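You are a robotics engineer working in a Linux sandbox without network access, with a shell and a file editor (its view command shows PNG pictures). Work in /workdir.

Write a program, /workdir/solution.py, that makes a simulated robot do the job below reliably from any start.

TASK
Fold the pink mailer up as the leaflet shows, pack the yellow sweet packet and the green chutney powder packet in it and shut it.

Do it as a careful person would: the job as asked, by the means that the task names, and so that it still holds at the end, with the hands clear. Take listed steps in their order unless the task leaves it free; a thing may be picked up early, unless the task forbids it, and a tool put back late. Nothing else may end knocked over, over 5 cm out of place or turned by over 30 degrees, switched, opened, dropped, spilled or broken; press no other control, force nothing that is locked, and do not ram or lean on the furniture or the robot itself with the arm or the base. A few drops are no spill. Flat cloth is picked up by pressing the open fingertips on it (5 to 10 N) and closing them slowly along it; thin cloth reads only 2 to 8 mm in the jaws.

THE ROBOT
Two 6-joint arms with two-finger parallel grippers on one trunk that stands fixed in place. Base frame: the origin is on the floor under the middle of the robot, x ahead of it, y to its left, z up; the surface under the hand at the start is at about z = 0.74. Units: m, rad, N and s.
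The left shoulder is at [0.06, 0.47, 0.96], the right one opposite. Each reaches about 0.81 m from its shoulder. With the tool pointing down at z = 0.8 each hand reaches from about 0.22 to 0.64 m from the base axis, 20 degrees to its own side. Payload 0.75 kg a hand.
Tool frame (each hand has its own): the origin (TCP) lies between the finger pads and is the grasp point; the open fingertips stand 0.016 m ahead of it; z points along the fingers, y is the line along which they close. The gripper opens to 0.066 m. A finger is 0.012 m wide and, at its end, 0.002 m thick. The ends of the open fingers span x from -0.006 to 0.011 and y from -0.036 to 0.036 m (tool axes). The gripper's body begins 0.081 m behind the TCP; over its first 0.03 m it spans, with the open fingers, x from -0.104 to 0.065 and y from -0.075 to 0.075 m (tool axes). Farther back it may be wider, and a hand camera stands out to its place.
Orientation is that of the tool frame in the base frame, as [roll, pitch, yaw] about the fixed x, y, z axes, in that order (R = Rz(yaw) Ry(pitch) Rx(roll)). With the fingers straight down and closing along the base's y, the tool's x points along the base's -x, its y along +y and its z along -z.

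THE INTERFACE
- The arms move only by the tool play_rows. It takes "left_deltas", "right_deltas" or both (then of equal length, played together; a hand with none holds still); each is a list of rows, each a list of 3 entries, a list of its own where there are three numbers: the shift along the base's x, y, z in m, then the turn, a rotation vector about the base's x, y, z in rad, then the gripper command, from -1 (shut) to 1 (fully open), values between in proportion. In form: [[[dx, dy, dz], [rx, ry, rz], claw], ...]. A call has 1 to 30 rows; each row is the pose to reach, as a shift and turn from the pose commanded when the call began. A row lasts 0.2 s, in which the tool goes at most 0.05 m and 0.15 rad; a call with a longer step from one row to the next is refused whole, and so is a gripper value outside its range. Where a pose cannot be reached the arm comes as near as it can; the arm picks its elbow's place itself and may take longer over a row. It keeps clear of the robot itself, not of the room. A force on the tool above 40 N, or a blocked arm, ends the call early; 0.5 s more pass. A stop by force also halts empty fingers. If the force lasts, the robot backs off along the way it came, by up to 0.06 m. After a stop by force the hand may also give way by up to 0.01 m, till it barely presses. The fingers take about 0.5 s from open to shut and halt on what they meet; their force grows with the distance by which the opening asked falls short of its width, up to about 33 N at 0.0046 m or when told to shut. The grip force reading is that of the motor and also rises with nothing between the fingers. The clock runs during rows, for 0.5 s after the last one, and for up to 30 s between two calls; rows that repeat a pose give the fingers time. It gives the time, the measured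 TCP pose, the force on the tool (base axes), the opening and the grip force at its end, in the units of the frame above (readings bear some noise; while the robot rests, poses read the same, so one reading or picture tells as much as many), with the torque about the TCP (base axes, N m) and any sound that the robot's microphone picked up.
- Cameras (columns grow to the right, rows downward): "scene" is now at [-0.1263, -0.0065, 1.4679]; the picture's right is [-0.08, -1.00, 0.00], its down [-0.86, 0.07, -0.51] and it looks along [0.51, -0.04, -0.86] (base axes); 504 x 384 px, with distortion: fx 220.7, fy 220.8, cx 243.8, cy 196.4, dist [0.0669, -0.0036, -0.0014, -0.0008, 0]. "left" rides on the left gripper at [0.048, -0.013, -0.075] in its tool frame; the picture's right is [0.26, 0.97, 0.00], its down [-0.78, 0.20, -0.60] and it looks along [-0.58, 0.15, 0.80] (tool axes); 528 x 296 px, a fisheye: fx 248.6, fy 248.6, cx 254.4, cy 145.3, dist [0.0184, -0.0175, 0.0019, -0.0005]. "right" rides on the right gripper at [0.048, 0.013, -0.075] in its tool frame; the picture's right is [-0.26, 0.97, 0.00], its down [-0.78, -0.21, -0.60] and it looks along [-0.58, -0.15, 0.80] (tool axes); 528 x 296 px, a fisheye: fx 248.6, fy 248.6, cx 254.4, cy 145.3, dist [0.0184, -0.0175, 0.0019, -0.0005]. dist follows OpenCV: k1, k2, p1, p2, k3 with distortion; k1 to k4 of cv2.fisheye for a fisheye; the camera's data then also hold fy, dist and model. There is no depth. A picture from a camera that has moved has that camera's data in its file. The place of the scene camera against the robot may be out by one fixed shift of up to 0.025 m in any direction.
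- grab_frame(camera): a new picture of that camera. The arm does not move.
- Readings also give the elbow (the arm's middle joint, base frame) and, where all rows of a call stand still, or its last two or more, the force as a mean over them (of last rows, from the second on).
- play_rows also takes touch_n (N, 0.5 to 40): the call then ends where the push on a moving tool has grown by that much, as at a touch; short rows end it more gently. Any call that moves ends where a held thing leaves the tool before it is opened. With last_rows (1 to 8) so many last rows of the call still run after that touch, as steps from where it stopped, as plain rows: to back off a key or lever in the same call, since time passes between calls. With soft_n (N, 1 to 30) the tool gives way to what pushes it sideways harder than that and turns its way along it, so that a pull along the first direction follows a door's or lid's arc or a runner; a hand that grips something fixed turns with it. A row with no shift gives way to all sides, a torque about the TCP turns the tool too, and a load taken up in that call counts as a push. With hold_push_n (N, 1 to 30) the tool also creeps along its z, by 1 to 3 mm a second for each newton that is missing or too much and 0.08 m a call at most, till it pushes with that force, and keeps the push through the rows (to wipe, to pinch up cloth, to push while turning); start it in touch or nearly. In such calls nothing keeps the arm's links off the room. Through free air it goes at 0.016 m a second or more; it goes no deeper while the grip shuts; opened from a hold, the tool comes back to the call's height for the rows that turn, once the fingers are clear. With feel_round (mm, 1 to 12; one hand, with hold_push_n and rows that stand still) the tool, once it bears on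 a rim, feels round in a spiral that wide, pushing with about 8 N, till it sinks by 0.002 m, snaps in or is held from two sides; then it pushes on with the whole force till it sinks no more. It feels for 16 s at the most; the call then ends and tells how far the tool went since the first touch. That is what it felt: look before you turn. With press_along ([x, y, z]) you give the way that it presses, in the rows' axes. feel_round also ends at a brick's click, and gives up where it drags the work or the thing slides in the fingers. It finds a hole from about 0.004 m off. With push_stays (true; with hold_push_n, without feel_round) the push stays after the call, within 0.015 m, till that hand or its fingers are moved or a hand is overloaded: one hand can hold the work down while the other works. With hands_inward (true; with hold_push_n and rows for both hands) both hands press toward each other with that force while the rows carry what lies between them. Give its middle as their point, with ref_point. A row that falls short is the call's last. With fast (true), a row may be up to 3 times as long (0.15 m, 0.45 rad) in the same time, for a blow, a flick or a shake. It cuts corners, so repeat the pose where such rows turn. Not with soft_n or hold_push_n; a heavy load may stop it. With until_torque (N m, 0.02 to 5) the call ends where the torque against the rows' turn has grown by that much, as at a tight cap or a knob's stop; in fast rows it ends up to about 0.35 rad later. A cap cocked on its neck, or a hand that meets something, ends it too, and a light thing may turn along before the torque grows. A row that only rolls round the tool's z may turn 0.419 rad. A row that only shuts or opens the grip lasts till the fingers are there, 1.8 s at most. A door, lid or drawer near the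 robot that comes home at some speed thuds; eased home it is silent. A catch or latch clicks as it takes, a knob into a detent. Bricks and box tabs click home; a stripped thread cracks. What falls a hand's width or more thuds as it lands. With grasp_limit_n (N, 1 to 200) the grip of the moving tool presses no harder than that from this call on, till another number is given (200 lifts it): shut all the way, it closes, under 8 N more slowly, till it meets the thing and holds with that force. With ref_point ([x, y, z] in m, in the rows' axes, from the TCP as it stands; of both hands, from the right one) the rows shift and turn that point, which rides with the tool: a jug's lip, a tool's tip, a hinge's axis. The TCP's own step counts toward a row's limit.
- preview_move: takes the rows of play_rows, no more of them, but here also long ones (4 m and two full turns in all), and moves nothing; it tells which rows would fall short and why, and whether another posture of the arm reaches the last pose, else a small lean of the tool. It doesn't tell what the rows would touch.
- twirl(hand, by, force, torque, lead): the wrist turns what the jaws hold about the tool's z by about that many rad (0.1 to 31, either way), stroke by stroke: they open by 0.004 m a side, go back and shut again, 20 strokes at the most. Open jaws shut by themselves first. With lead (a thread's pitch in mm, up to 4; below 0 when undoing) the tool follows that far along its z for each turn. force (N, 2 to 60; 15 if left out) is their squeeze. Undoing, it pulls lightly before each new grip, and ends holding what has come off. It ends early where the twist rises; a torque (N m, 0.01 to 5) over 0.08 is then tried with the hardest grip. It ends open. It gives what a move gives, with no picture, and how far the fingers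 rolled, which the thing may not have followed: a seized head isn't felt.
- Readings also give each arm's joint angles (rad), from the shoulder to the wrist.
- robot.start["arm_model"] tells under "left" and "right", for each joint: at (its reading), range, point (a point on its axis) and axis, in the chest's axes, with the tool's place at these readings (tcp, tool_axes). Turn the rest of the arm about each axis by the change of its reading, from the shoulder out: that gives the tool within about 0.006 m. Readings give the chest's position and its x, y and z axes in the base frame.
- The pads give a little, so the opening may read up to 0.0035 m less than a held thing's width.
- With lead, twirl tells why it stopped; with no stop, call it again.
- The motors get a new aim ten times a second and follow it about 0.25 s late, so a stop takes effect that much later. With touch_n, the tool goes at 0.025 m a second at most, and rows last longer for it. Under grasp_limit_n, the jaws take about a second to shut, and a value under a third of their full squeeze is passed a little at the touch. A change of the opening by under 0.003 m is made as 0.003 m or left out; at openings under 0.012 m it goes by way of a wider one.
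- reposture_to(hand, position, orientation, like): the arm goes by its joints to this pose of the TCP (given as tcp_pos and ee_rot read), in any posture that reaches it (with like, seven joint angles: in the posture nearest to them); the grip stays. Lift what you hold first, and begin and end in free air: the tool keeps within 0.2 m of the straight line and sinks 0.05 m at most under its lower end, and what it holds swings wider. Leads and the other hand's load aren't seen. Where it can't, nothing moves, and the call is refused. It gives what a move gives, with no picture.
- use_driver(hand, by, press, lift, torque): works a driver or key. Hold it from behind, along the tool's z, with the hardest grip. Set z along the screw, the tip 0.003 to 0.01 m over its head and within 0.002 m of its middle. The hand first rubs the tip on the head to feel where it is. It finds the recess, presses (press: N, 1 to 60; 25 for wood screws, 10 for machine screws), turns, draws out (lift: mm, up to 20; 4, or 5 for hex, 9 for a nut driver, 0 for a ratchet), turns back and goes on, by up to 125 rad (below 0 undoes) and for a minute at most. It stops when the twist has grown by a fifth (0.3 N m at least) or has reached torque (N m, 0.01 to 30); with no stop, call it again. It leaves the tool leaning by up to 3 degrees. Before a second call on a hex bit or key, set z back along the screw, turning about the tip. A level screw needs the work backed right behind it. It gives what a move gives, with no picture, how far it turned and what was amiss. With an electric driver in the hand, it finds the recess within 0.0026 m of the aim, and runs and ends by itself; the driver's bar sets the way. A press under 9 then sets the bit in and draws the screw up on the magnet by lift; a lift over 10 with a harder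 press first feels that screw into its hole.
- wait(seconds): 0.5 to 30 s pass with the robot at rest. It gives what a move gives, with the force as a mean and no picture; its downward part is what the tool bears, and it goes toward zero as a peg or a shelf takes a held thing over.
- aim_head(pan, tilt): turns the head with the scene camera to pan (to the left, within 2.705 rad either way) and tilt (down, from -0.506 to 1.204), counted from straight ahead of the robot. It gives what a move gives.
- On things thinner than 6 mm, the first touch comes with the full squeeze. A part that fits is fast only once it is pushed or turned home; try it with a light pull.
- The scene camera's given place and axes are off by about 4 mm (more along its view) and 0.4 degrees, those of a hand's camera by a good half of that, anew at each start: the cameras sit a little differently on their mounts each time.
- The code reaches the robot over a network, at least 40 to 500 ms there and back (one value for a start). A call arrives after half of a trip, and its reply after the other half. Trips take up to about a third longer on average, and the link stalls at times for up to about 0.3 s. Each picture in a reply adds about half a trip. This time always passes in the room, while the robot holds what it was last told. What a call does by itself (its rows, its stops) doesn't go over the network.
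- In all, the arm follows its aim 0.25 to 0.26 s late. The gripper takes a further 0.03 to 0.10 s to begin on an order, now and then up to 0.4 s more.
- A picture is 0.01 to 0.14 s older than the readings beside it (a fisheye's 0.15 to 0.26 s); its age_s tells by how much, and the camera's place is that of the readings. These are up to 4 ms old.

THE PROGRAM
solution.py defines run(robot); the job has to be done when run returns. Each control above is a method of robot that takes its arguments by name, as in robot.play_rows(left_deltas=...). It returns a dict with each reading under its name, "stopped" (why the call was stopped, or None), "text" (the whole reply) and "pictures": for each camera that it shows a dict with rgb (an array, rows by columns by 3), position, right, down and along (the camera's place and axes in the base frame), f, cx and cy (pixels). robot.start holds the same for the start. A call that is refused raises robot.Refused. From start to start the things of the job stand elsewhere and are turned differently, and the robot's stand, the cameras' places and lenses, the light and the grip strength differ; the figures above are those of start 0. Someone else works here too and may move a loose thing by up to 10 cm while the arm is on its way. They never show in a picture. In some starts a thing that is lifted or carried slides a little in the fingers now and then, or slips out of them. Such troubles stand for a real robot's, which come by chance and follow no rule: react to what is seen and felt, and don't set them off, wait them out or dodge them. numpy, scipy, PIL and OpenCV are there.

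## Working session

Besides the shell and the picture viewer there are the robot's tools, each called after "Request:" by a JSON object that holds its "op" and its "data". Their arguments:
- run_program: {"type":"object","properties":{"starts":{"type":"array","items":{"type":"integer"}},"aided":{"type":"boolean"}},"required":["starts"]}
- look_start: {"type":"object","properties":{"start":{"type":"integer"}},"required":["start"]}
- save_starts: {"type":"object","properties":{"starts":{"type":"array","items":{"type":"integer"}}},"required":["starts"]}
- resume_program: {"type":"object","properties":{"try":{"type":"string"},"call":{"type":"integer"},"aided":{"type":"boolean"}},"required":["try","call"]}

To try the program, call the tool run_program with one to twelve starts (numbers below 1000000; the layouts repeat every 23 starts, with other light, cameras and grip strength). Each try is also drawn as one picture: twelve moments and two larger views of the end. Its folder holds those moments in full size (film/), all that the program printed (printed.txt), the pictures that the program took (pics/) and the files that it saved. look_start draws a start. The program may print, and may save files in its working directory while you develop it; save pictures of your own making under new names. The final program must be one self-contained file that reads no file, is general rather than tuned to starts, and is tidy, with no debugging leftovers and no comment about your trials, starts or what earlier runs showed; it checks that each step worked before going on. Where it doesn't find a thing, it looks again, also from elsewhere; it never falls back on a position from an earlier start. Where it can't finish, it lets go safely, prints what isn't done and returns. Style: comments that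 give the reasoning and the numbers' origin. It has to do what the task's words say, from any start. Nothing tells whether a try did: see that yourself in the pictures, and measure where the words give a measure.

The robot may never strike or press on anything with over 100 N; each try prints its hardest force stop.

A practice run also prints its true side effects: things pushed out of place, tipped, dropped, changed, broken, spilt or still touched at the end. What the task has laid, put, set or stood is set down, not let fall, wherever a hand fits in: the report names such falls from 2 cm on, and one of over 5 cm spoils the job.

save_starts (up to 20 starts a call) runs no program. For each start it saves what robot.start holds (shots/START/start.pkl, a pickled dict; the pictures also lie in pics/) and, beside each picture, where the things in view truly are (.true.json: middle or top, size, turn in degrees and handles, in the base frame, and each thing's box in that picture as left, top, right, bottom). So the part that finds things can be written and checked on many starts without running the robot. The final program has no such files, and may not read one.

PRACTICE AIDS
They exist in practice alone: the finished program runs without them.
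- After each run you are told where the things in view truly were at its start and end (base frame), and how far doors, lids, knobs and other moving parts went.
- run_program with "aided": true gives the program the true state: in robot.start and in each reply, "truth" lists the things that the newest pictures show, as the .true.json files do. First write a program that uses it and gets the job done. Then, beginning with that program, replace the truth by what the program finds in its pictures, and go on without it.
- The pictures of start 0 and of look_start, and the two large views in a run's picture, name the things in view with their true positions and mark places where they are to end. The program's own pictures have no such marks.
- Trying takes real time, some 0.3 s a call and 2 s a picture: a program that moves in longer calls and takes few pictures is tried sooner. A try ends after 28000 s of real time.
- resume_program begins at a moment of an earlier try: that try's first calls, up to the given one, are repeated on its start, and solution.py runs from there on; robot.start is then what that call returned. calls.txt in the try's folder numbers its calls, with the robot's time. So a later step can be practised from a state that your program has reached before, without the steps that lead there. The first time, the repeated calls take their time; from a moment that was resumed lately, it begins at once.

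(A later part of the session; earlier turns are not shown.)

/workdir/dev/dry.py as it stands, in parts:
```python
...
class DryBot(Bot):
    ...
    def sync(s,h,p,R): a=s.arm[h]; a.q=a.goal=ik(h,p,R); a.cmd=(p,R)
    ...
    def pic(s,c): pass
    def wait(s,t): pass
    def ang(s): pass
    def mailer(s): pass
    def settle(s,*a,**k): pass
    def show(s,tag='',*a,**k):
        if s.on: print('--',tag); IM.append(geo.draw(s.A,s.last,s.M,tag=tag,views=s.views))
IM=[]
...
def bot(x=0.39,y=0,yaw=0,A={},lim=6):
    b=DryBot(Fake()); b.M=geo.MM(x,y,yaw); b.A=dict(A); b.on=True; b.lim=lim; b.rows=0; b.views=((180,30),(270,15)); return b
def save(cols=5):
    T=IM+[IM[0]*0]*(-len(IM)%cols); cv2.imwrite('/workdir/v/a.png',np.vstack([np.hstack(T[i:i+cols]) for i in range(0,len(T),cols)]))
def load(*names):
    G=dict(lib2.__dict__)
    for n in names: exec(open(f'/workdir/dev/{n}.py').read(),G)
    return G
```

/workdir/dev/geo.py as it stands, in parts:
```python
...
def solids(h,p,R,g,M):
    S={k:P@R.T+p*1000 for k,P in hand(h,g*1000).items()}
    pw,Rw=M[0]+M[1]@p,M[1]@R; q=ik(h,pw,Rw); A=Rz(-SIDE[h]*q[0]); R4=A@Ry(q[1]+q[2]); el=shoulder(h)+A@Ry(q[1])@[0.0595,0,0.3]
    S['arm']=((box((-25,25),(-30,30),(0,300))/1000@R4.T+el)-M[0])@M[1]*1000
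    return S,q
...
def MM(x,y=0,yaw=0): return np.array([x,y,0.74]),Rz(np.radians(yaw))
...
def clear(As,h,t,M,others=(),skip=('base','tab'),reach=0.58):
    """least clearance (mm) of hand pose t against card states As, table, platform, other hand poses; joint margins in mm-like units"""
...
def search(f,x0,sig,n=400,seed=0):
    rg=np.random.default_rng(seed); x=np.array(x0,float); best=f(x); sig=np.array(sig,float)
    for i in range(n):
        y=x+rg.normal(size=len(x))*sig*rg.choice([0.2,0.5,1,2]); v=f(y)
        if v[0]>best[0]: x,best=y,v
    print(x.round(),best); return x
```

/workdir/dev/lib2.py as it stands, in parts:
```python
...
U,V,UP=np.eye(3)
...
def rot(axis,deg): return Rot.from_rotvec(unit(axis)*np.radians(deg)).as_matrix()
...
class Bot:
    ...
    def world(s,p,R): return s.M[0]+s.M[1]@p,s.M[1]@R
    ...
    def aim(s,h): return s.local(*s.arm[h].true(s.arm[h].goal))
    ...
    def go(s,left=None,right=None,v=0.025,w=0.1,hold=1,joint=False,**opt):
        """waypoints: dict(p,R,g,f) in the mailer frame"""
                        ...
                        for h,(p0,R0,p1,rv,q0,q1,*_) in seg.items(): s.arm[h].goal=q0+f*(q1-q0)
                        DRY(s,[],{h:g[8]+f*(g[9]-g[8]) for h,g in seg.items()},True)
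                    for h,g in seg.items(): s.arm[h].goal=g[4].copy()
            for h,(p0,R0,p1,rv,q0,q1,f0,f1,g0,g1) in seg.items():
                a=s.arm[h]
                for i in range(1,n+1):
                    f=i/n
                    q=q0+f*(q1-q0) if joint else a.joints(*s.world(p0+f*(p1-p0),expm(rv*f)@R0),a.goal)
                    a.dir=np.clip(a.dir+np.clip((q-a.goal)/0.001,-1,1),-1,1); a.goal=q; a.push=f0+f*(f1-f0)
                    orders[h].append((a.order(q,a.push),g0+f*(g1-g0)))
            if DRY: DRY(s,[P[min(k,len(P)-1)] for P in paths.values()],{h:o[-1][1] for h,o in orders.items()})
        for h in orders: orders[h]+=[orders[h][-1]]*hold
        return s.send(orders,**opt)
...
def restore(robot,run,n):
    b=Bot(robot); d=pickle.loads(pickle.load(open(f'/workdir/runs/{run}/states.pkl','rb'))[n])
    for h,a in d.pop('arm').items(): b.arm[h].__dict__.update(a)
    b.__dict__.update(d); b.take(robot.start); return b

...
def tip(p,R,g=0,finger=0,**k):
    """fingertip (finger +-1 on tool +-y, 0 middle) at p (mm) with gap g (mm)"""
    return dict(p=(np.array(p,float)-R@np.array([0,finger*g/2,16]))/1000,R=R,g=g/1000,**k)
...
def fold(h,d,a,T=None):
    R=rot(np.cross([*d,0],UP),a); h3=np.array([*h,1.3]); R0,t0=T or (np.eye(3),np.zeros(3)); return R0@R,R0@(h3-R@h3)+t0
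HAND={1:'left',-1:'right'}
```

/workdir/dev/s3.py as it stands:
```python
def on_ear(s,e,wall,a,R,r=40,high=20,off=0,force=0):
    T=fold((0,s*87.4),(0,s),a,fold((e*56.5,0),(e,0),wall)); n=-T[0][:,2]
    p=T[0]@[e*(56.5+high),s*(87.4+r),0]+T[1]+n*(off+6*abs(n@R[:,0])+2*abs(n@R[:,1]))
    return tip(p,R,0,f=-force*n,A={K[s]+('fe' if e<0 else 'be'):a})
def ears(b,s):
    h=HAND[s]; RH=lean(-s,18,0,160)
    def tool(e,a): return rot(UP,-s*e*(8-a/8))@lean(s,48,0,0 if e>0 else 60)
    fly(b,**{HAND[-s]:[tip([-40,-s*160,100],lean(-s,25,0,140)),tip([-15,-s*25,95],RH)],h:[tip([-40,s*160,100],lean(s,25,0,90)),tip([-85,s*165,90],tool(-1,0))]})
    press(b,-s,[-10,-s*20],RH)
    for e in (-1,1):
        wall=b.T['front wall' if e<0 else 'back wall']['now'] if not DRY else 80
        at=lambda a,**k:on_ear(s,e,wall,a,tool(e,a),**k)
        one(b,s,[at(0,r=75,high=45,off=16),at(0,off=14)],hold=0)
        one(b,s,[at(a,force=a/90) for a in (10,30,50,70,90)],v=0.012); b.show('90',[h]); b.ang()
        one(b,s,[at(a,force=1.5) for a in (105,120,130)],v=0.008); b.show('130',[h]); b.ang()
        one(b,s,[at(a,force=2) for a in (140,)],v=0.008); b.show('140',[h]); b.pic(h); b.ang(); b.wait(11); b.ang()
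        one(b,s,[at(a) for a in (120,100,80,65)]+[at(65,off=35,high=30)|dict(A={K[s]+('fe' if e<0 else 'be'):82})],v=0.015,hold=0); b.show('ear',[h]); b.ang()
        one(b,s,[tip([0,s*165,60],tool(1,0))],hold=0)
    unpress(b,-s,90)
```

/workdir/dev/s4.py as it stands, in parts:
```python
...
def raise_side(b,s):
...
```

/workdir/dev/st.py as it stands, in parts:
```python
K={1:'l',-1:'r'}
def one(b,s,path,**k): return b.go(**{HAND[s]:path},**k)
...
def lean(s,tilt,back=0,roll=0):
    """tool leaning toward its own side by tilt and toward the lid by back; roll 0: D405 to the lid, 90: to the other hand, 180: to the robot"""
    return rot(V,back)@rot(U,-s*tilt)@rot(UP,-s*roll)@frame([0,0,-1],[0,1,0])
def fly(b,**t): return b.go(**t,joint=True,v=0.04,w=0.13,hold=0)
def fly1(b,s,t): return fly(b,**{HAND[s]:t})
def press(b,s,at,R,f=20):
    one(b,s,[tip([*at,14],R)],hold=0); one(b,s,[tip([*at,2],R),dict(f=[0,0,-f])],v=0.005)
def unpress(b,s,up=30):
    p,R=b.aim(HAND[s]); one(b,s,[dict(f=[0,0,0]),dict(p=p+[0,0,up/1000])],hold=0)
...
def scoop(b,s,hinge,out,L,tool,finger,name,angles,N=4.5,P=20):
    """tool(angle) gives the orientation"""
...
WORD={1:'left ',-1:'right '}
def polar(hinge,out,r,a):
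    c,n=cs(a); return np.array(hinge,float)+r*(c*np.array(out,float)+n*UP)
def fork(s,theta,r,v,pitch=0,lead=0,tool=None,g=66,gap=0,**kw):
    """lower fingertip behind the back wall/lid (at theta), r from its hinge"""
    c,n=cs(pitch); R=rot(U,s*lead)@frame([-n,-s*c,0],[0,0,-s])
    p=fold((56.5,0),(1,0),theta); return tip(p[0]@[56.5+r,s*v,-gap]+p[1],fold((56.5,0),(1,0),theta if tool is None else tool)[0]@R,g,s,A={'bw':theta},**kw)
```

Request:
{"op": "resume_program", "data": {"try": "031_start3", "call": 123, "aided": true}}

```text
start 3: the program ran to its end; ended at 386 s after 37 calls; force stops 0; side effects: sweet box is still touched; picture: runs/036_start3/film.png
truly, at the start (base frame, m): pink mailer middle [0.334, -0.015, 0.741], turned -90.0 degrees; yellow sweet packet middle [0.421, 0.314, 0.751], turned 158.0 degrees; pink mailer inside top [0.338, -0.015, 0.743], turned -90.0 degrees; green chutney powder packet middle [0.551, -0.204, 0.749], turned -39.0 degrees; pink mailer left wall top middle [0.334, 0.143, 0.741], turned to 0.0 degrees (shut 90.0, open 0.0); pink mailer left inner wall middle [0.334, 0.177, 0.741], turned to 0.0 degrees (shut 90.0, open 0.0); pink mailer left back ear middle [0.421, 0.098, 0.741], turned to 0.0 degrees (shut 90.0, open 0.0); pink mailer left outer wall middle [0.334, 0.108, 0.741], turned to -0.0 degrees (shut 90.0, open 0.0); pink mailer left lid wing middle [0.509, 0.088, 0.741], turned to 0.0 degrees (shut 90.0, open 0.0); pink mailer left front ear middle [0.248, 0.098, 0.741], turned to -0.0 degrees (shut 90.0, open 0.0); pink mailer back wall middle [0.423, -0.015, 0.741], turned to -0.0 degrees (shut 90.0, open 0.0); pink mailer lid middle [0.509, -0.015, 0.741], turned to -0.0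 degrees (shut 90.0, open 0.0); pink mailer front wall middle [0.247, -0.015, 0.741], turned to 0.0 degrees (shut 90.0, open 0.0); pink mailer tuck flap middle [0.592, -0.015, 0.741], turned to -0.0 degrees (shut 90.0, open 0.0); pink mailer right back ear middle [0.421, -0.127, 0.741], turned to 0.0 degrees (shut 90.0, open 0.0); pink mailer right outer wall middle [0.334, -0.137, 0.741], turned to -0.0 degrees (shut 90.0, open 0.0)
truly, at the end (base frame, m): pink mailer middle [0.383, 0.002, 0.741], turned -88.0 degrees; yellow sweet packet middle [0.421, 0.314, 0.751], turned 158.0 degrees; pink mailer inside top [0.387, 0.002, 0.743], turned -88.0 degrees; green chutney powder packet middle [0.551, -0.204, 0.749], turned -39.0 degrees; pink mailer front wall middle [0.322, 0.0, 0.772], turned to 81.6 degrees (shut 90.0, open 0.0); pink mailer back wall middle [0.451, 0.004, 0.771], turned to 68.0 degrees (shut 90.0, open 0.0); pink mailer left back ear middle [0.424, 0.096, 0.779], turned to 78.9 degrees (shut 90.0, open 0.0); pink mailer left front ear middle [0.343, 0.088, 0.775], turned to 89.9 degrees (shut 90.0, open 0.0); pink mailer right front ear middle [0.35, -0.086, 0.775], turned to 91.4 degrees (shut 90.0, open 0.0); pink mailer left outer wall middle [0.378, 0.124, 0.741], turned to 0.0 degrees (shut 90.0, open 0.0); pink mailer left wall top middle [0.377, 0.159, 0.742], turned to 0.5 degrees (shut 90.0, open 0.0); pink mailer right back ear middle [0.431, -0.088, 0.779], turned to 79.5 degrees (shut 90.0, open 0.0); pink mailer right outer wall middle [0.387, -0.12, 0.741], turned to -0.0 degrees (shut 90.0, open 0.0); pink mailer lid middle [0.484, 0.006, 0.851], turned to -0.6 degrees (shut 90.0, open 0.0); pink mailer left lid wing middle [0.478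, 0.108, 0.852], turned to 6.7 degrees (shut 90.0, open 0.0); pink mailer right wall top middle [0.388, -0.155, 0.742], turned to 0.9 degrees (shut 90.0, open 0.0)
truly, parts that move: pink mailer left wall top turns from 90 (shut) to 0 (open) degrees: 0 at the start, 0 to 0.5 on the way, 0.5 at the end; pink mailer left inner wall turns from 90 (shut) to 0 (open) degrees: 0 at the start, 0 to 0 on the way, -0 at the end; pink mailer left back ear turns from 90 (shut) to 0 (open) degrees: 0 at the start, 0 to 78.9 on the way, 78.9 at the end; pink mailer left outer wall turns from 90 (shut) to 0 (open) degrees: -0 at the start, -0 to -0 on the way, 0 at the end; pink mailer left lid wing turns from 90 (shut) to 0 (open) degrees: 0 at the start, 0 to 6.7 on the way, 6.7 at the end; pink mailer left front ear turns from 90 (shut) to 0 (open) degrees: -0 at the start, -0 to 89.9 on the way, 89.9 at the end; pink mailer back wall turns from 90 (shut) to 0 (open) degrees: -0 at the start, -0 to 68 on the way, 68 at the end; pink mailer lid turns from 90 (shut) to 0 (open) degrees: -0 at the start, -0.6 to -0 on the way, -0.6 at the end
in 75 77.5 78.0
in 80 80.6 80.6
in 85 85.5 81.6
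in 90 89.0 81.6
in 94 91.7 81.6
out 78 79.5 79.5
out 74 75.7 75.7
out 70 72.5 72.5
out 60 64.4 65.4
out 45 52.0 65.4
in 75 77.4 77.8
in 85 85.0 81.6
in 94 92.1 81.6
in 94 92.4 81.6
81.6
```

```bash
cd /workdir
cat > dev/s2.py <<'E'
def start_front(b,s):
    h=HAND[s]; k=K[s]; RH=lean(-s,37,3,-150); F=(0,s*0.033,0.016)
    fly(b,**{HAND[-s]:tip([-42,-s*12,60],RH),h:tip([-82,s*143,70],lean(s,15),66,s)})
    press(b,-s,[-42,-s*12],RH)
    scoop(b,s,[-82,s*87.4,0],s*V,50.1,lambda t:lean(s,15),s,WORD[s]+'front ear',((5,12),(20,),(28,)),N=4)
    def under(t,v,lead,r=44,**k): return tip(polar([-56.5,s*v,1.3],-U,r,t),rot(V,t*0.85)@lean(s,90-lead),66,s,A={'fw':t},**k)
    one(b,s,[tip([-100,s*148,25],lean(s,35),66,s),tip([-100,s*148,8],lean(s,61),66,s),under(0,144,29)],hold=0)
    one(b,s,[under(0,95,29)],v=0.008); b.show('under',[h],F); b.ang()
    one(b,s,[under(8,92,25,f=3*UP),under(20,91,19,f=3.5*UP+U)],v=0.006); b.show('20',[h],F); b.ang()
    one(b,s,[under(32,91,15,f=3.2*UP+1.8*U)],v=0.006); b.show('32',[h],F); b.ang(); b.pic(h); b.wait(4)
    one(b,s,[under(20,91,19,f=0*UP),under(10,94,25),under(6,150,28)|dict(A={'fw':15,k+'fe':12})],v=0.015,hold=0); b.ang()
    b.go(**{h:[tip([-96,s*160,70],lean(s,30),66,s)],HAND[-s]:[dict(f=[0,0,0],p=b.aim(HAND[-s])[0]+[0,0,0.025]),tip([25,-s*18,28],RH)]},hold=0)
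def front_wall(b,s,top=153):
    h=HAND[s]; RH=lean(-s,37,3,-150); v=s*38; H=np.array([-56.5,v,1.3]); finger=s; tool=lean(s,0,-8,-90)
    press(b,-s,[25,-s*18],RH)
    fly1(b,s,tip([-126,v,50],tool,50,finger)); b.mailer()
    def at(t,side,g,r=62,deep=0,**k): return tip(polar(H,-U,r,t)+polar([0,0,0],-U,1.3,t-90)-deep*UP,lean(s,side,-8,-90),g,finger,A={'fw':t},**k)
    one(b,s,[tip([-124,v,3],tool,50,finger)],hold=0); b.show('again',[h],(0,finger*0.025,0.016)); b.ang()
    one(b,s,[at(14,0,50,63,12,f=2*U),at(30,0,50,62,12,f=2*U+2*UP)],v=0.005);  b.show('28',[h],(0,finger*0.025,0.016)); b.ang()
    one(b,s,[at(45,5,46,61,12,f=2.5*U+1.5*UP),at(60,12,40,60,12),at(75,20,34,60,11,f=3*U)],v=0.008); b.show('75',[h],(0,finger*0.017,0.016)); b.ang()
    push=lambda t,f:polar([0,0,0],-U,f,t+90); F=(0,finger*0.011,0.016)
    one(b,s,[at(90,22,28,52),at(105,22,24,52),at(120,22,22,52,f=push(120,3.8))],v=0.008); b.show('120',[h],F); b.ang()
    one(b,s,[at(t,22,22,52,f=push(t,t/32)) for t in (130,140)],v=0.005); b.show('140',[h],F); b.ang()
    one(b,s,[at(top,22,22,52,f=push(top,5))],v=0.005); b.show('top',[h],F); b.ang(); b.settle(h); b.show('settled',[h],F); b.pic(h); b.ang()
    b.wait(11); b.ang()
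    one(b,s,[at(135,22,22,52,f=push(135,2)),at(110,22,28,52,f=0*U),at(90,22,34,53),at(78,22,46,56)|dict(A={'fw':91}),at(78,22,46,56,-40)|dict(A={})],v=0.012); b.show('front done'); b.ang()
    unpress(b,-s,75)
def on_back(s,t,r=54,v=70,f=0,off=0):
    T=fold((56.5,0),(1,0),t); lead=np.interp(t,(70,150),(25,45)); turn=np.interp(t,(90,155),(90,135)) if t>90 else t
    R=fork(s,turn,0,0,np.interp(t,(90,155),(25,5)),lead)['R']; n=T[0][:,2]
    return tip(T[0]@[56.5+r,s*v,-off-6*abs(n@R[:,0])-2*abs(n@R[:,1])]+T[1],R,0,f=f*n,A={'bw':t})
def back_wall(b,s,top=153):
    h=HAND[s]; F=(0,s*0.027,0.016); RH=lean(-s,50,0,70)
    fly(b,**{HAND[-s]:tip([0,-s*160,90],RH),h:tip([-30,s*190,110],lean(s,30,0,0),66)})
    fly(b,**{HAND[-s]:tip([0,-s*142,40],RH),h:fork(s,28,110,175,18,10,g=54)|dict(A={})})
    press(b,-s,[0,-s*142],RH); b.mailer()
    one(b,s,[fork(s,28,88,66,18,10,g=54)|dict(A={}),fork(s,45,76,68,20,8,g=54),fork(s,65,60,70,24,4,g=54),fork(s,90,56,72,25,0,g=54)],v=0.012); b.show('90',[h],F); b.ang()
    one(b,s,[fork(s,t,56,72,25,0,95,g=54,f=polar([0,0,0],U,2.5,t+90)) for t in (105,120,130)],v=0.008); b.show('130',[h],F); b.ang(); b.wait(3)
    one(b,s,[fork(s,t,56,72,25,0,min(t,95),g=54,f=[0,0,0]) for t in (110,90,75,62)]+[fork(s,62,90,165,25,0,g=54)|dict(A={'bw':72})],v=0.015,hold=0); b.ang()
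    one(b,s,[on_back(s,66,70,150,off=10)|dict(A={}),on_back(s,66,off=6)|dict(A={})],hold=0)
    one(b,s,[on_back(s,t,f=(t-60)/20) for t in (75,90,105,120,130,140)],v=0.008); b.show('140',[h]); b.ang()
    one(b,s,[on_back(s,top,f=5)],v=0.005); b.show('top',[h]); b.ang(); b.settle(h); b.show('settled',[h]); b.pic(h); b.ang(); b.wait(11); b.ang()
    one(b,s,[on_back(s,t,f=max(0,t-110)/15) for t in (135,120,105,90,80)]+[on_back(s,80,70,160,off=8)|dict(A={'bw':91})],v=0.015); b.show('back wall done'); b.ang()
    unpress(b,-s,50)
E
cat > dev/p2.py <<'E'
from dry import *
G=load('st','s1','s2'); b=bot(0.385,A={'bw':40,'llw':10}); 
for s in (1,-1): b.sync(HAND[s],*b.world(np.array([0,s*0.125,0.056]),G['lean'](s,15,0,70)))
G['start_front'](b,-1); G['front_wall'](b,-1); G['back_wall'](b,1); IM[:]=IM[-6:]; save(6)
E
cd dev; python3 p2.py
```

```text
right front ear 
-- scooped
  R[-100 -93  38] f-/rfe:-8
-- under
  R[-96 -93 44] f-/rfe:-6
  R[-87 -95 51] rail/tab:1
-- 20
  R[-77 -98 57] rail/tab:-1 d405/riw:6
-- 32
  R[-87 -95 51] rail/tab:1
  R[-94 -95 45] f-/rfe:-5
  R[-101 -38  22] rail/PLAT:16
-- again
-- 28
-- 75
  L[26 28 15] d405/lfe:6
-- 120
-- 140
  LR rail/cam:22
-- top
-- settled
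  L[26 28 15] d405/lfe:6
  L[26 28 15] d405/lfe:6
  L[26 28 15] d405/lfe:6
-- front done
  L[26 28 15] d405/lfe:6
  R[  0 -154  12] f-/rwt:-4 f-/tab:-4
  R[  0 -154  12] f-/rwt:-4 f-/tab:-4
  R[  0 -154  12] f-/rwt:-4 f-/tab:-4
  R[  0 -154  12] f-/rwt:-4 f-/tab:-4
  R[  0 -154  12] f-/rwt:-4 f-/tab:-4
  R[  0 -154  12] f-/rwt:-4 f-/tab:-4
-- 90
  R[  0 -154  12] f-/rwt:-4 f-/tab:-4
  R[  0 -154  12] f-/rwt:-4 f-/tab:-4
  R[  0 -154  12] f-/rwt:-4 f-/tab:-4
-- 130
  R[  0 -154  12] f-/rwt:-4 f-/tab:-4
  R[  0 -154  12] f-/rwt:-4 f-/tab:-4
  R[  0 -154  12] f-/rwt:-4 f-/tab:-4
  R[  0 -154  12] f-/rwt:-4 f-/tab:-4
  R[  0 -154  12] f-/rwt:-4 f-/tab:-4
  R[  0 -154  12] f-/rwt:-4 f-/tab:-4
  L[85 83 55] f+/lbe:-4 f-/bw:-6 f-/lbe:-6 f-/llw:-8 rail/llw:5 R[  0 -154  12] f-/rwt:-4 f-/tab:-4
  L[70 83 61] f+/bw:-4 f+/lbe:-7 f+/llw:-10 R[  0 -154  12] f-/rwt:-4 f-/tab:-4
  L[54 83 62] f+/bw:-5 f+/lbe:-6 f+/llw:-11 R[  0 -154  12] f-/rwt:-4 f-/tab:-4
  L[38 82 59] d357 q5=2.9 q6=1.0 q7=3.0 f+/bw:-5 f+/lbe:-5 f+/llw:-10 rail/lfe:-5 R[  0 -154  12] f-/rwt:-4 f-/tab:-4
  L[23 82 51] d359 q5=3.1 q6=1.4 q7=2.9 f+/bw:-6 f+/lbe:-5 f+/llw:-9 rail/lfe:-13 cam/lfe:6 cam/low:-11 cam/lwt:-10 cam/liw:-5 cam/tab:-13 R[  0 -154  12] f-/rwt:-4 f-/tab:-4
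  L[15 82 44] d372 q5=-3.1 q6=1.6 q7=2.8 f+/bw:-5 f+/lbe:-5 f+/llw:-8 f-/lfe:-5 rail/lfe:-11 rail/low:1 rail/tab:-11 cam/lfe:1 cam/low:-11 cam/lwt:-4 cam/liw:1 cam/tab:-33 mot/low:4 mot/lwt:5 mot/tab:-1 wr/tab:-23 R[  0 -154  12] f-/rwt:-4 f-/tab:-4
  L[ 8 82 36] d394 q5=-3.1 q6=1.7 q7=2.7 f+/bw:-5 f+/lbe:-4 f+/llw:-7 f-/lfe:-9 f-/low:-11 f-/tab:-14 rail/lfe:-10 rail/low:-13 rail/lwt:-8 rail/liw:-6 rail/tab:-38 cam/low:1 cam/lwt:4 cam/tab:-53 mot/low:0 mot/lwt:-3 mot/liw:-10 mot/tab:-34 wr/tab:-64 arm/tab:-14 R[  0 -154  12] f-/rwt:-4 f-/tab:-4
-- 140
  !reach left 0 [0.8658 1.3091 1.7632 3.1238 1.929  2.5772]
  L[ 1 81 24] d429 q5=3.1 q6=1.9 q7=2.6 f+/bw:-5 f+/lbe:-4 f+/low:-11 f+/llw:-6 f+/tab:-24 f-/base:-9 f-/lfe:-6 f-/low:-11 f-/tab:-40 rail/lfe:-1 rail/low:-12 rail/lwt:-13 rail/liw:-13 rail/tab:-72 cam/tab:-77 mot/lwt:5 mot/liw:-0 mot/tab:-74 d405/tab:-13 wr/tab:-115 arm/tab:-61 R[  0 -154  12] f-/rwt:-4 f-/tab:-4
-- top
-- settled
  L[11 82 40] d382 q5=-3.1 q6=1.7 q7=2.7 f+/bw:-5 f+/lbe:-4 f+/llw:-8 f-/lfe:-7 f-/low:-5 f-/tab:-4 rail/lfe:-11 rail/low:-7 rail/lwt:-2 rail/liw:1 rail/tab:-25 cam/low:-6 cam/lwt:-2 cam/liw:3 cam/tab:-43 mot/low:-1 mot/lwt:-3 mot/liw:-3 mot/tab:-17 wr/tab:-44 arm/tab:5 R[  0 -154  12] f-/rwt:-4 f-/tab:-4
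  L[23 82 51] d359 q5=3.1 q6=1.4 q7=2.9 f+/bw:-6 f+/lbe:-5 f+/llw:-9 rail/lfe:-13 cam/lfe:6 cam/low:-11 cam/lwt:-10 cam/liw:-5 cam/tab:-13 R[  0 -154  12] f-/rwt:-4 f-/tab:-4
  L[38 82 59] d357 q5=2.9 q6=1.0 q7=3.0 f+/bw:-5 f+/lbe:-5 f+/llw:-10 rail/lfe:-5 R[  0 -154  12] f-/rwt:-4 f-/tab:-4
  L[54 83 62] f+/bw:-5 f+/lbe:-6 f+/llw:-11 R[  0 -154  12] f-/rwt:-4 f-/tab:-4
  L[65 83 62] f+/bw:-4 f+/lbe:-6 f+/llw:-11 R[  0 -154  12] f-/rwt:-4 f-/tab:-4
  R[  0 -154  12] f-/rwt:-4 f-/tab:-4
-- back wall done
```

```bash
cd /workdir; python3 - <<'E'
s=open('/workdir/dev/s2.py').read()
s=s.replace("under(8,92,25,f=3*UP),under(20,91,19,","under(8,92,27,f=3*UP),under(20,91,23,").replace("under(32,91,15,","under(32,91,20,").replace("under(20,91,19,f=0*UP),under(10,94,25)","under(20,91,23,f=0*UP),under(10,94,27)")
old=s[s.index("def on_back"):s.index("def back_wall")]
new='''def stylus(s,swing,tilt,roll): return rot(UP,-s*swing)@lean(s,tilt,0,roll)
BK=[35,68,0,20,45,0]
def on_back(s,t,r=54,v=72,f=0,off=0,BK=BK):
    T=fold((56.5,0),(1,0),t); k=np.clip((t-70)/83,0,1); R=stylus(s,*(np.array(BK[:3])*(1-k)+k*np.array(BK[3:]))); n=T[0][:,2]
    return tip(T[0]@[56.5+r,s*v,-off-6*abs(n@R[:,0])-2*abs(n@R[:,1])]+T[1],R,0,f=f*n,A={'bw':t})
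'''
s=s.replace(old,new); open('/workdir/dev/s2.py','w').write(s)
E
cat > dev/p4.py <<'E'
from dry import *
from geo import clear,search,MM
G=load('st','s1','s2','s3'); lean=G['lean']; M=MM(0.385); s=1
import geo
H=[('right',tip([0,-s*142,2.6],lean(-s,50,0,70)))]
def f(x):
    out=[]
    for t in (66,90,120,153):
        w=G['on_back'](s,t,BK=x,off=7); A={'fw':91,'bw':t,'llw':8}
        out.append(clear([A],'left',w,M,H,skip=()))
        S=geo.solids('left',w['p'],w['R'],0,M)[0]; out.append((min(P[:,2].min() for n,P in S.items() if n[0]!='f')-22,'packet'))
        out.append((min((205+0.2*P[:,2]-P[:,0]).min() for n,P in S.items()),'leaflet'))
    return min(out)
for roll in (0,90,-90,150): search(f,[35,68,roll,20,45,roll],[5,5,15,8,8,15],100)
E
cd dev; python3 p4.py
```

```text
[ 29.  64.  57.  78. -23.  50.] (np.float64(0.45294477582421844), 'f-/lbe')
[32. 61. 59.  8. 27. 95.] (np.float64(-0.13922477209408446), 'f-/llw')
[  28.   62. -141.   20.   31.  -82.] (np.float64(0.4144330498440041), 'rail/llw')
[ 32.  55. 135.  20.  30. 143.] (np.float64(0.755839603821397), 'f-/llw')
```

```bash
cd /workdir/dev; python3 - <<'E'
s=open('p4.py').read()
s=s.replace("out.append(clear([A],'left',w,M,H,skip=()))","out.append(clear([A],'left',w,M,H,skip=('bw','lbe','llw','l'))); c=clear([A],'left',w,M,[],skip=()); out.append((c[0]+(14 if c[1][0]=='f' else 0),c[1]))")
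s=s.replace("for roll in (0,90,-90,150): search(f,[35,68,roll,20,45,roll],[5,5,15,8,8,15],100)","for roll in (10,60,-130,135): search(f,[30,62,roll,15,35,roll],[4,4,10,8,8,10],120)")
open('p4.py','w').write(s)
E
python3 p4.py
```

```text
[27. 64. 69. 51. 27. 33.] (np.float64(8.307639533502861), 'rail/llw')
[26. 62. 80. 23. 40. 58.] (np.float64(9.229604055687357), 'f-/llw')
[  32.   54. -103.   27.   32. -111.] (np.float64(2.4923860433531395), 'packet')
[ 26.  58. 129.  16.  29. 139.] (np.float64(10.017312381010225), 'rail/llw')
```

```bash
cd /workdir; sed -i 's/^BK=.*/BK=[27,62,75,22,38,65]/' dev/s2.py; cd dev; python3 p2.py | sed 's/R\[  0 -154  12\].*//' | grep -v '^ *$'; cd ..; cat > dev/r.py <<'E'
def run(robot):
    b=restore(robot,'025_start3',33); start_front(b,-1); front_wall(b,-1); b.pic('scene'); b.mailer(); b.show('front')
    if b.T['front wall']['now']>60: back_wall(b,1); b.pic('scene'); b.ang(); b.mailer(); b.show('walls')
E
./mk lib2 st s1 s2 s3 s4 r
```

```text
right front ear 
-- scooped
  R[-100 -93  38] f-/rfe:-8
-- under
  R[-96 -91 44] f-/rfe:-7
  R[-87 -93 51] f-/rfe:-5
-- 20
-- 32
  R[-87 -93 51] f-/rfe:-5
  R[-94 -93 45] f-/rfe:-7
  R[-101 -38  22] rail/PLAT:16
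-- again
-- 28
-- 75
  L[26 28 15] d405/lfe:6
-- 120
-- 140
  LR rail/cam:22
-- top
-- settled
  L[26 28 15] d405/lfe:6
  L[26 28 15] d405/lfe:6
  L[26 28 15] d405/lfe:6
-- front done
  L[26 28 15] d405/lfe:6
-- 90
-- 130
  L[81 84 60] f-/llw:-5 
-- 140
-- top
-- settled
-- back wall done
```

Request:
{"op": "resume_program", "data": {"try": "025_start3", "call": 33, "aided": true}}

```text
start 3: the program ran to its end; ended at 194 s after 59 calls; force stops 0; side effects: none; picture: runs/037_start3/film.png
truly, at the start (base frame, m): pink mailer middle [0.334, -0.015, 0.741], turned -90.0 degrees; yellow sweet packet middle [0.421, 0.314, 0.751], turned 158.0 degrees; pink mailer inside top [0.338, -0.015, 0.743], turned -90.0 degrees; green chutney powder packet middle [0.551, -0.204, 0.749], turned -39.0 degrees; pink mailer left wall top middle [0.334, 0.143, 0.741], turned to 0.0 degrees (shut 90.0, open 0.0); pink mailer left inner wall middle [0.334, 0.177, 0.741], turned to 0.0 degrees (shut 90.0, open 0.0); pink mailer left back ear middle [0.421, 0.098, 0.741], turned to 0.0 degrees (shut 90.0, open 0.0); pink mailer left outer wall middle [0.334, 0.108, 0.741], turned to -0.0 degrees (shut 90.0, open 0.0); pink mailer left lid wing middle [0.509, 0.088, 0.741], turned to 0.0 degrees (shut 90.0, open 0.0); pink mailer left front ear middle [0.248, 0.098, 0.741], turned to -0.0 degrees (shut 90.0, open 0.0); pink mailer back wall middle [0.423, -0.015, 0.741], turned to -0.0 degrees (shut 90.0, open 0.0); pink mailer lid middle [0.509, -0.015, 0.741], turned to -0.0 degrees (shut 90.0, open 0.0); pink mailer front wall middle [0.247, -0.015, 0.741], turned to 0.0 degrees (shut 90.0, open 0.0); pink mailer tuck flap middle [0.592, -0.015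, 0.741], turned to -0.0 degrees (shut 90.0, open 0.0); pink mailer right back ear middle [0.421, -0.127, 0.741], turned to 0.0 degrees (shut 90.0, open 0.0); pink mailer right outer wall middle [0.334, -0.137, 0.741], turned to -0.0 degrees (shut 90.0, open 0.0)
truly, at the end (base frame, m): pink mailer middle [0.379, 0.002, 0.742], turned -89.0 degrees; yellow sweet packet middle [0.421, 0.314, 0.751], turned 158.0 degrees; pink mailer inside top [0.383, 0.002, 0.743], turned -89.0 degrees; green chutney powder packet middle [0.551, -0.204, 0.749], turned -39.0 degrees; pink mailer right wall top middle [0.381, -0.155, 0.742], turned to 1.1 degrees (shut 90.0, open 0.0); pink mailer right outer wall middle [0.381, -0.12, 0.742], turned to -0.0 degrees (shut 90.0, open 0.0); pink mailer right inner wall middle [0.382, -0.189, 0.742], turned to -0.0 degrees (shut 90.0, open 0.0); pink mailer left back ear middle [0.442, 0.114, 0.772], turned to -21.3 degrees (shut 90.0, open 0.0); pink mailer right front ear middle [0.307, -0.109, 0.769], turned to -26.7 degrees (shut 90.0, open 0.0); pink mailer right back ear middle [0.447, -0.106, 0.772], turned to -28.3 degrees (shut 90.0, open 0.0); pink mailer right lid wing middle [0.43, -0.1, 0.86], turned to 0.0 degrees (shut 90.0, open 0.0); pink mailer left inner wall middle [0.377, 0.194, 0.742], turned to -0.0 degrees (shut 90.0, open 0.0); pink mailer left wall top middle [0.377, 0.16, 0.742], turned to 0.1 degrees (shut 90.0, open 0.0); pink mailer left lid wing middle [0.424, 0.105, 0.859], turned to 8.2 degrees (shut 90.0, open 0.0); pink mailer left outer wall middle [0.377, 0.125, 0.742], turned to 0.1 degrees (shut 90.0, open 0.0); pink mailer front wall middle [0.316, 0.001, 0.772], turned to 77.6 degrees (shut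 90.0, open 0.0)
truly, parts that move: pink mailer left wall top turns from 90 (shut) to 0 (open) degrees: 0 at the start, 0 to 0.2 on the way, 0.1 at the end; pink mailer left inner wall turns from 90 (shut) to 0 (open) degrees: 0 at the start, 0 to 0 on the way, -0 at the end; pink mailer left back ear turns from 90 (shut) to 0 (open) degrees: 0 at the start, -51 to 0 on the way, -21.3 at the end; pink mailer left outer wall turns from 90 (shut) to 0 (open) degrees: -0 at the start, -0 to 0.7 on the way, 0.1 at the end; pink mailer left lid wing turns from 90 (shut) to 0 (open) degrees: 0 at the start, 0 to 10 on the way, 8.2 at the end; pink mailer left front ear turns from 90 (shut) to 0 (open) degrees: -0 at the start, -58.3 to -0 on the way, -26.7 at the end; pink mailer back wall turns from 90 (shut) to 0 (open) degrees: -0 at the start, -0 to 154.5 on the way, 93.1 at the end; pink mailer lid turns from 90 (shut) to 0 (open) degrees: -0 at the start, -3.5 to 0.4 on the way, -3.5 at the end
right front ear (r56.2,a-0.8,s-2.7) d0,0 w0.0 |(r51.6,a-1.2,s-2.7) d0,0 w-0.0 |(r50.7,a7.8,s-2.7) d0,0 w8.7 |(r50.8,a14.9,s-2.6) d0,0 w15.7 |(r50.9,a22.3,s-2.9) d0,0 w23.0 |
[43] scooped R [ -85. -109.2 25.8] e[-3. -3.2 -3.6] f[ -2 -10 0] g52
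   d(0,0,0.0)  bw=37 llw=10 l=1 rfe=6 | ?
[47] under R [-100.1 -95.8 0.6] e[ 0.4 -0.8 -0.7] f[-1 -3 1] g66
   d(0,0,0.0)  rfe=21 | ?
[48] 20 R [-98.6 -93.1 15.1] e[-0.8 -2.1 -1.3] f[-4 -2 -2] g66
   d(0,0,0.0)  fw=17 rfe=24 | ?
[49] 32 R [-94.8 -92.8 23. ] e[-1. -1.8 -1.7] f[-6 -2 -2] g66
   d(0,0,0.0)  fw=28 | ?
   d(1,0,0.0)  fw=13 l=0 rfe=10 | ?
[57] again R [-124. -38.1 3.5] e[ 0. -0.1 0.4] f[-1 -3 1] g50
   d(0,0,0.0)   | ?
[58] 28 R [-112.1 -36.9 17.5] e[-1.2 1.1 -1.7] f[-3 0 -4] g51
   d(0,0,0.6)  fw=26 | ?
[59] 75 R [-67.6 -36.8 49.6] e[5.7 1.2 1.6] f[ 0 5 -2] g35
   d(2,0,0.6)  fw=78 | ?
[60] 120 R [-22.9 -41. 47.2] e[ 8.7 -3. 0.2] f[-4 -1 2] g22
   d(3,0,1.1)  fw=124 low=1 rfe=1 rwt=1 | ?
[61] 140 R [-11.9 -40.9 38.1] e[ 5.6 -2.9 2.4] f[-6 -3 7] g23
   d(3,0,1.1)  fw=139 lfe=-7 low=0 rfe=-7 | ?
[62] top R [ -6.4 -40.7 31.6] e[ 4.4 -2.7 5.5] f[-7 -6 11] g23
   d(3,0,1.1)  fw=147 lfe=-28 rfe=-28 | ?
[66] settled R [ -6.4 -40.4 27.4] e[ 4.3 -2.4 1.3] f[1 1 6] g22
   d(3,0,1.1)  fw=151 lfe=-49 rfe=-49 | ?
   d(3,0,1.1)   | ?
[69] front done L [31.7 15.2 1.6] e[ 3.8 1. -0.5] f[-3 4 24] g0 R [-57.4 -34.7 93.3] e[-10.8 3.3 -5.7] f[ 0 0 -2] g46
   d(3,0,1.1)  fw=89 lfe=-27 rfe=-27 | ?
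[71] front L [29.3 13.9 80.2] e[3.1 0.3 3.2] f[ 3 -2 -2] g0 R [-60. -33.5 93.4] e[-10.6 3.5 -5.6] f[ 0 0 -2] g46
[77] 90 L [63.6 74. 61.9] e[5.8 2.1 4.6] f[ 5 -2 -2] g54
   d(0,0,-0.0)  bw=86 | ?
[78] 130 L [21.8 72.3 46.8] e[0.2 0.4 1.7] f[2 2 4] g54
   d(0,0,-0.0)  bw=134 llw=8 | ?
   d(0,0,0.0)  bw=72 llw=6 | ?
[82] 140 L [18.6 67.2 44.3] e[ 0. -4.8 4.2] f[ 8 -3 1] g0
   d(0,0,-0.0)  bw=137 lbe=-2 llw=10 | ?
[83] top L [16.4 67.4 41.5] e[ 5.7 -4.6 11.2] f[ 8 -4 5] g0
   d(0,0,-0.0)  bw=141 lbe=-8 | ?
[87] settled L [11.3 67.5 34.1] e[ 0.6 -4.5 3.8] f[ 8 -8 15] g0
   d(0,0,-0.0)  bw=150 lbe=-30 | ?
   d(0,0,-0.0)  bw=154 lbe=-51 llw=8 l=-4 | ?
[90] back wall done L [ 72.2 167.3 50.6] e[ -8.2 7.3 -17.6] f[ 4 -1 -2] g0 R [ 4.1 -131.2 8.5] e[ 4. 10.7 6.4] f[-2 -4 38] g0
   d(0,0,0.0)  bw=93 fw=78 lbe=-21 | ?
   d(0,0,0.0)  rbe=-28 | ?
[92] walls L [ 72.2 167.3 50.7] e[ -8.2 7.3 -17.5] f[ 4 -1 -2] g0 R [ -10.7 -134.9 46.1] e[-10.8 7.1 -5.9] f[ 1 1 -2] g0
```

```bash
cd /workdir; python3 - <<'E'
s=open('/workdir/dev/lib2.py').read()
s=s.replace("a.goal=q; a.push=f0+f*(f1-f0)\n","a.goal=q; a.push=f0+f*(f1-f0)\n                    if f0.any() and not f1.any(): a.bias=a.bias*(n-i)/(n-i+1)\n")
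open('/workdir/dev/lib2.py','w').write(s)
s=open('/workdir/dev/s3.py').read()
s=s[:s.index("def ears")]+'''def on_front(s,t,r=52,v=70,f=0,off=0):
    T=fold((-56.5,0),(-1,0),t); R=stylus(s,-30,52,60); n=T[0][:,2]
    return tip(T[0]@[-56.5-r,s*v,-off-6*abs(n@R[:,0])-2*abs(n@R[:,1])]+T[1],R,0,f=f*n,A={'fw':t})
def ears(b,s,last=False):
    h=HAND[s]; RH=lean(-s,18,-4,160)
    def tool(e,a): return rot(UP,-s*e*(8-a/8))@lean(s,48,0,0 if e>0 else 60)
    fly(b,**{HAND[-s]:[tip([-40,-s*170,100],lean(-s,25,0,140)),tip([-18,-s*25,95],RH)],h:[tip([-40,s*170,100],lean(s,25,0,90)),tip([-90,s*175,90],tool(-1,0))]})
    press(b,-s,[-14,-s*20],RH); b.pic('scene'); b.mailer()
    for e in (-1,1):
        wall=b.T['front wall' if e<0 else 'back wall']['now'] if not DRY else 88
        at=lambda a,**k:on_ear(s,e,wall if a<100 else min(wall,86),a,tool(e,a),high=17,**k)
        one(b,s,[at(0,r=85,off=20)|dict(A={}),at(-22,r=75,off=12)|dict(A={}),at(-28,off=12)|dict(A={})],hold=0)
        one(b,s,[at(a,force=0.5+a/120) for a in (-15,10,30,50,70,90)],v=0.012); b.show('90',[h]); b.ang()
        one(b,s,[at(a,force=1.8) for a in (105,120,135,148)],v=0.008); b.show('148',[h]); b.pic(h); b.ang(); b.wait(11); b.ang()
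        one(b,s,[at(a) for a in (120,100,80,70)]+[at(70,off=40)|dict(A={K[s]+('fe' if e<0 else 'be'):88})],v=0.015,hold=0); b.show('ear',[h]); b.ang()
        one(b,s,[tip([0,s*170,60],tool(1,0))],hold=0)
    if last:
        for on,e in ((on_back,1),(on_front,-1)):
            one(b,s,[on(s,72,r=48,v=150,off=10)|dict(A={}),on(s,72,r=48,off=4)|dict(A={})],hold=0)
            one(b,s,[on(s,82,r=48,f=0.5),on(s,90.5,r=48,f=1.2)],v=0.005,hold=2); b.show('square',[h]); b.ang()
            one(b,s,[on(s,80,r=48,off=3)|dict(A={}),on(s,80,r=48,v=150,off=10)|dict(A={}),tip([0,s*170,60],lean(s,48,0,60))],hold=0); b.ang()
    unpress(b,-s,90)
'''
open('/workdir/dev/s3.py','w').write(s)
E
cat > dev/p2.py <<'E'
from dry import *
G=load('st','s1','s2','s3'); b=bot(0.385,A={'bw':92,'fw':85,'llw':8,'lfe':-27,'rfe':-27,'lbe':-27,'rbe':-27}); 
b.sync('left',*b.world(*list(G['on_back'](1,80,70,160,off=8).values())[:2])); b.sync('right',*b.world(np.array([0,-0.152,0.062]),G['lean'](-1,50,0,70)))
G['ears'](b,1); G['ears'](b,-1,True); IM[:]=IM[-6:]; save(6)
E
cd dev; python3 p2.py | grep -v '^--'; cd ..; cat > dev/r.py <<'E'
def run(robot):
    b=restore(robot,'037_start3',92)
    for a in b.arm.values(): a.bias[:]=0
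    ears(b,1); b.show('left ears'); ears(b,-1,True); b.pic('scene'); b.ang(); b.mailer(); b.show('ears')
    raise_side(b,-1); b.pic('scene'); b.ang(); b.mailer(); b.show('right up')
    raise_side(b,1); b.pic('scene'); b.ang(); b.mailer(); b.show('sides up')
E
./mk lib2 st s1 s2 s3 s4 r; tail -1 runs/037_start3/calls.txt
```

```text
  L[-104 162  27] rail/PLAT:17
  L[-93 126 28] f+/lfe:-5
  L[-75 136 28] f+/lfe:-4 f-/lfe:-4
  L[-58 140 29] f+/lfe:-4
  L[-16 105 30] d405/llw:0
  L[-17 94 32] d405/llw:-5
  L[-19 83 32] d405/llw:-7
  L[-25 73 31] d405/l:1 d405/llw:-4
  L[-32 67 31] d405/l:1 d405/llw:2
  L[-19 83 32] d405/llw:-7
  L[-17 97 32] d405/llw:-3
  L[-18 112 30] d405/llw:4
  L[ 77 136 28] f+/lbe:-4 f-/lbe:-5
  L[ 31 130 30] rail/llw:4
  L[ 21 117 30] rail/llw:-3
  L[ 16 102 30] rail/llw:3
  L[17 92 32] rail/llw:4
  L[19 83 32] rail/llw:4
  L[24 75 31] rail/l:6 rail/llw:2 mot/llw:6
  L[29 69 31] rail/l:2 rail/llw:-2 mot/llw:1
  L[19 83 32] rail/llw:4
  L[17 95 32] rail/llw:4
  L[ 18 110 30] rail/llw:0
  L[ 21 117 30] rail/llw:-3
~  R[-18 -86 112] rail/tf:3
  R[-104 -162  27] rail/PLAT:17
  R[ -93 -126  28] f-/rfe:-5
  R[ -75 -136  28] f+/rfe:-4 f-/rfe:-4
  R[ -58 -140  29] f-/rfe:-4
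  R[ -21 -118  30] d405/rlw:6
  R[ -16 -105  30] d405/rlw:-1
  R[-17 -94 32] d405/rlw:-4
  R[-19 -83 32] d405/rlw:-5
  R[-25 -73 31] d405/l:1 d405/rlw:-2
  R[-32 -67 31] d405/l:1 d405/rlw:2
  R[-19 -83 32] d405/rlw:-5
  R[-17 -97 32] d405/rlw:-3
  R[ -18 -112  30] d405/rlw:2
  R[ -21 -118  30] d405/rlw:6
  R[ 77 -136  28] f+/rbe:-5 f-/rbe:-4
  R[ 31 -130  30] rail/rlw:3
  R[ 21 -117  30] rail/rlw:4
  R[ 24 -75 31] rail/l:6 rail/rlw:3
  R[ 29 -69 31] rail/l:2 rail/rlw:-1 mot/rlw:1
  R[ 21 -117  30] rail/rlw:4
  R[ 73 -84 57] f+/rlw:-6 rail/rlw:4
  R[ 65 -84 58] rail/rlw:4
  R[ -94 -161  51] d235 q5=2.9 q6=0.7 q7=-2.6 cam/PLAT:14
  R[-89 -81 53] d301 q5=3.1 q6=0.6 q7=-2.6 cam/PLAT:20
  R[-76 -81 58] d307 q5=3.0 q6=0.5 q7=-2.6 
  R[-69 -81 59] d311 q5=3.0 q6=0.5 q7=-2.5 
  R[-81 -81 57] d305 q5=3.1 q6=0.5 q7=-2.6 
92 194.3 s grab_frame
```

```bash
cd /workdir; cat > dev/p4.py <<'E'
from dry import *
from geo import clear,search,MM
G=load('st','s1','s2','s3'); lean=G['lean']; on_ear=G['on_ear']; M=MM(0.385); s=1
import geo
H=[('right',tip([-14,-s*20,2.6],lean(-s,18,-4,160)))]
for e in (-1,1):
  k='lfe' if e<0 else 'lbe'
  def f(x):
    out=[]
    for a in (-25,20,50,90,148):
      for bw in (94,78):
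        R=rot(UP,-s*e*(x[2]+(x[3]-x[2])*a/148))@lean(s,x[0],0,x[1]); t=on_ear(s,e,88 if e<0 else bw,a,R,high=x[4])
        A={'fw':88,'bw':bw,'llw':8,k:a}|({'lfe':88} if e>0 else {})
        out.append(clear([A],'left',t,M,H,skip=(k,'low','base','tab','fw','lwt')))
        S=geo.solids('left',t['p'],t['R'],0,M)[0]; out.append((min(P[:,2].min() for n,P in S.items() if n[0]!='f')-8,'table'))
    return min(out) if 14<x[4]<26 else (-99,'')
  for roll in ((100,140) if e<0 else (0,30)): print(e,roll,end=' '); search(f,[50,roll,0,-10,20],[4,10,6,6,3],70)
E
cd dev; time python3 p4.py
```

```text
-1 100 [56. 68. 13. 21. 22.] (np.float64(17.020360771678334), 'table')
-1 140 [ 49. 152.  19.  23.  21.] (np.float64(16.258000364892492), 'rail/llw')
1 0 [ 53.   8.   1. -14.  22.] (np.float64(2.001584402458742), 'f+/lfe')
1 30 [ 52.   9.  27. -14.  24.] (np.float64(2.844950986485114), 'f+/lfe')
real	0m18.649s
user	0m18.794s
sys	0m0.056s
```

```bash
cd /workdir/dev; sed -i "s/skip=(k,'low','base','tab','fw','lwt')/skip=(k,'low','base','tab','fw','lwt','lfe')/; s/for e in (-1,1):/for e in (1,):/; s/else (0,30))/else (0,30,-40))/" p4.py; python3 p4.py
```

```text
1 0 [ 51.  10.  -1. -27.  19.] (np.float64(7.6355782148892475), 'cam/fw')
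1 30 [ 62.  65.  13. -35.  24.] (np.float64(3.723171692283067), 'q5')
1 -40 [ 55. -51.  -1.  -6.  18.] (np.float64(-12.498476184887483), 'rail/llw')
```

```bash
cd /workdir; python3 - <<'E'
s=open('/workdir/dev/s3.py').read()
s=s.replace("def tool(e,a): return rot(UP,-s*e*(8-a/8))@lean(s,48,0,0 if e>0 else 60)","def tool(e,a): return stylus(s,-max(a,0)/6,54,8) if e>0 else stylus(s,-16,54,70)")
s=s.replace("high=17,**k)","high=20,r=k.pop('r',38),**k)")
s=s.replace("[tip([-40,-s*170,100],lean(-s,25,0,140)),tip([-18,-s*25,95],RH)]","[tip([-50,-s*170,100],lean(-s,25,-8,150)),tip([-20,-s*25,95],RH)]")
s=s.replace("R=stylus(s,-30,52,60)","R=stylus(s,-28,40,70)")
open('/workdir/dev/s3.py','w').write(s)
E
cd dev; python3 p2.py | grep -v '^--' | grep -v -E '^ *[LR]\[[^]]*\]( f[+-]/...:-[45])+ *$'
```

```text
  L[-105 163  29] rail/PLAT:4 wr/PLAT:17
  L[-93 126 30] f+/lfe:-5 rail/PLAT:15
  L[-38 70 32] f-/fw:-7 f-/lfe:-7
  L[ 92 125 30] f-/lbe:-6
  L[ 74 135 30] f+/lbe:-4 f-/lbe:-6
~  R[-18 -86 112] rail/tf:3
  R[-105 -163  29] rail/PLAT:4 wr/PLAT:17
  R[ -93 -126  30] f-/rfe:-5 rail/PLAT:15
  R[-38 -70 32] f+/fw:-7 f+/rfe:-7
  R[ 92 -125  30] f+/rbe:-6
  R[ 74 -135  30] f+/rbe:-6 f-/rbe:-4
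  R[ 73 -84 57] f+/rlw:-6 rail/rlw:4
  R[ 65 -84 58] rail/rlw:4
  R[ -93 -159  54] d262 q5=2.7 q6=0.3 q7=-2.5 
  R[-87 -79 56] d330 q5=2.8 q6=0.2 q7=-2.6 
  R[-75 -79 60] d336 q5=2.7 q6=0.2 q7=-2.4 
  R[-67 -79 62] d341 q5=2.6 q6=0.2 q7=-2.3 
  R[-80 -79 59] d334 q5=2.7 q6=0.2 q7=-2.5 
  R[ -86 -159  58] d266 q5=2.6 q6=0.3 q7=-2.5 
```

```bash
cd /workdir; sed -i 's/else stylus(s,-16,54,70)/else stylus(s,0,54,88)/; s/R=stylus(s,-28,40,70)/R=lean(s,12,-14,0)/; s/def on_front(s,t,r=52/def on_front(s,t,r=55/; s/,r=48//g' dev/s3.py; cd dev; python3 p2.py | grep -v '^--' | grep -v -E '^ *[LR]\[[^]]*\]( f[+-]/...:-[456])+ *$'
```

```text
  L[-89 126 30] f+/lfe:-7
  L[-28 77 33] rail/llw:2
  L[-34 70 32] rail/llw:3
~  R[-18 -86 112] rail/tf:3
  R[ -89 -126  30] f-/rfe:-7
  R[-28 -77 33] rail/rlw:3
  R[ 74 -84 63] f+/rlw:-5 rail/rlw:5
  R[ 65 -84 64] rail/rlw:4
  R[ -94 -153  63] d333 q5=-0.2 q6=0.4 q7=1.2 
  LR d405/rail:18
  LR d405/rail:17
  LR d405/rail:17
  LR d405/rail:17
  R[ -87 -153  68] d337 q5=-0.2 q6=0.4 q7=1.1 
```

```bash
cd /workdir; sed -i 's/else stylus(s,0,54,88)/else stylus(s,-7,57,88)/' dev/s3.py; cd dev; python3 p2.py | grep -v '^--' | grep -v -E '^ *[LR]\[[^]]*\]( f[+-]/...:-[4567])+ *$'; cd ..;  ./mk lib2 st s1 s2 s3 s4 r
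```

```text
  L[-83 186 29] d264 q5=2.1 q6=0.9 q7=-3.0 
  L[-101 164  29] d260 q5=2.2 q6=0.9 q7=-3.0 rail/PLAT:17
  L[-91 127 29] d290 q5=2.3 q6=0.9 q7=-2.9 f+/lfe:-7
~  R[-18 -86 112] rail/tf:3
  R[ -83 -186  29] d264 q5=2.1 q6=0.9 q7=-3.0 
  R[-101 -164  29] d260 q5=2.2 q6=0.9 q7=-3.0 rail/PLAT:17
  R[ -91 -127  29] d290 q5=2.3 q6=0.9 q7=-2.9 f-/rfe:-7
  R[ 74 -84 63] f+/rlw:-5 rail/rlw:5
  R[ 65 -84 64] rail/rlw:4
  R[ -94 -153  63] d333 q5=-0.2 q6=0.4 q7=1.2 
  LR d405/rail:18
  LR d405/rail:17
  LR d405/rail:17
  LR d405/rail:17
  R[ -87 -153  68] d337 q5=-0.2 q6=0.4 q7=1.1 
```

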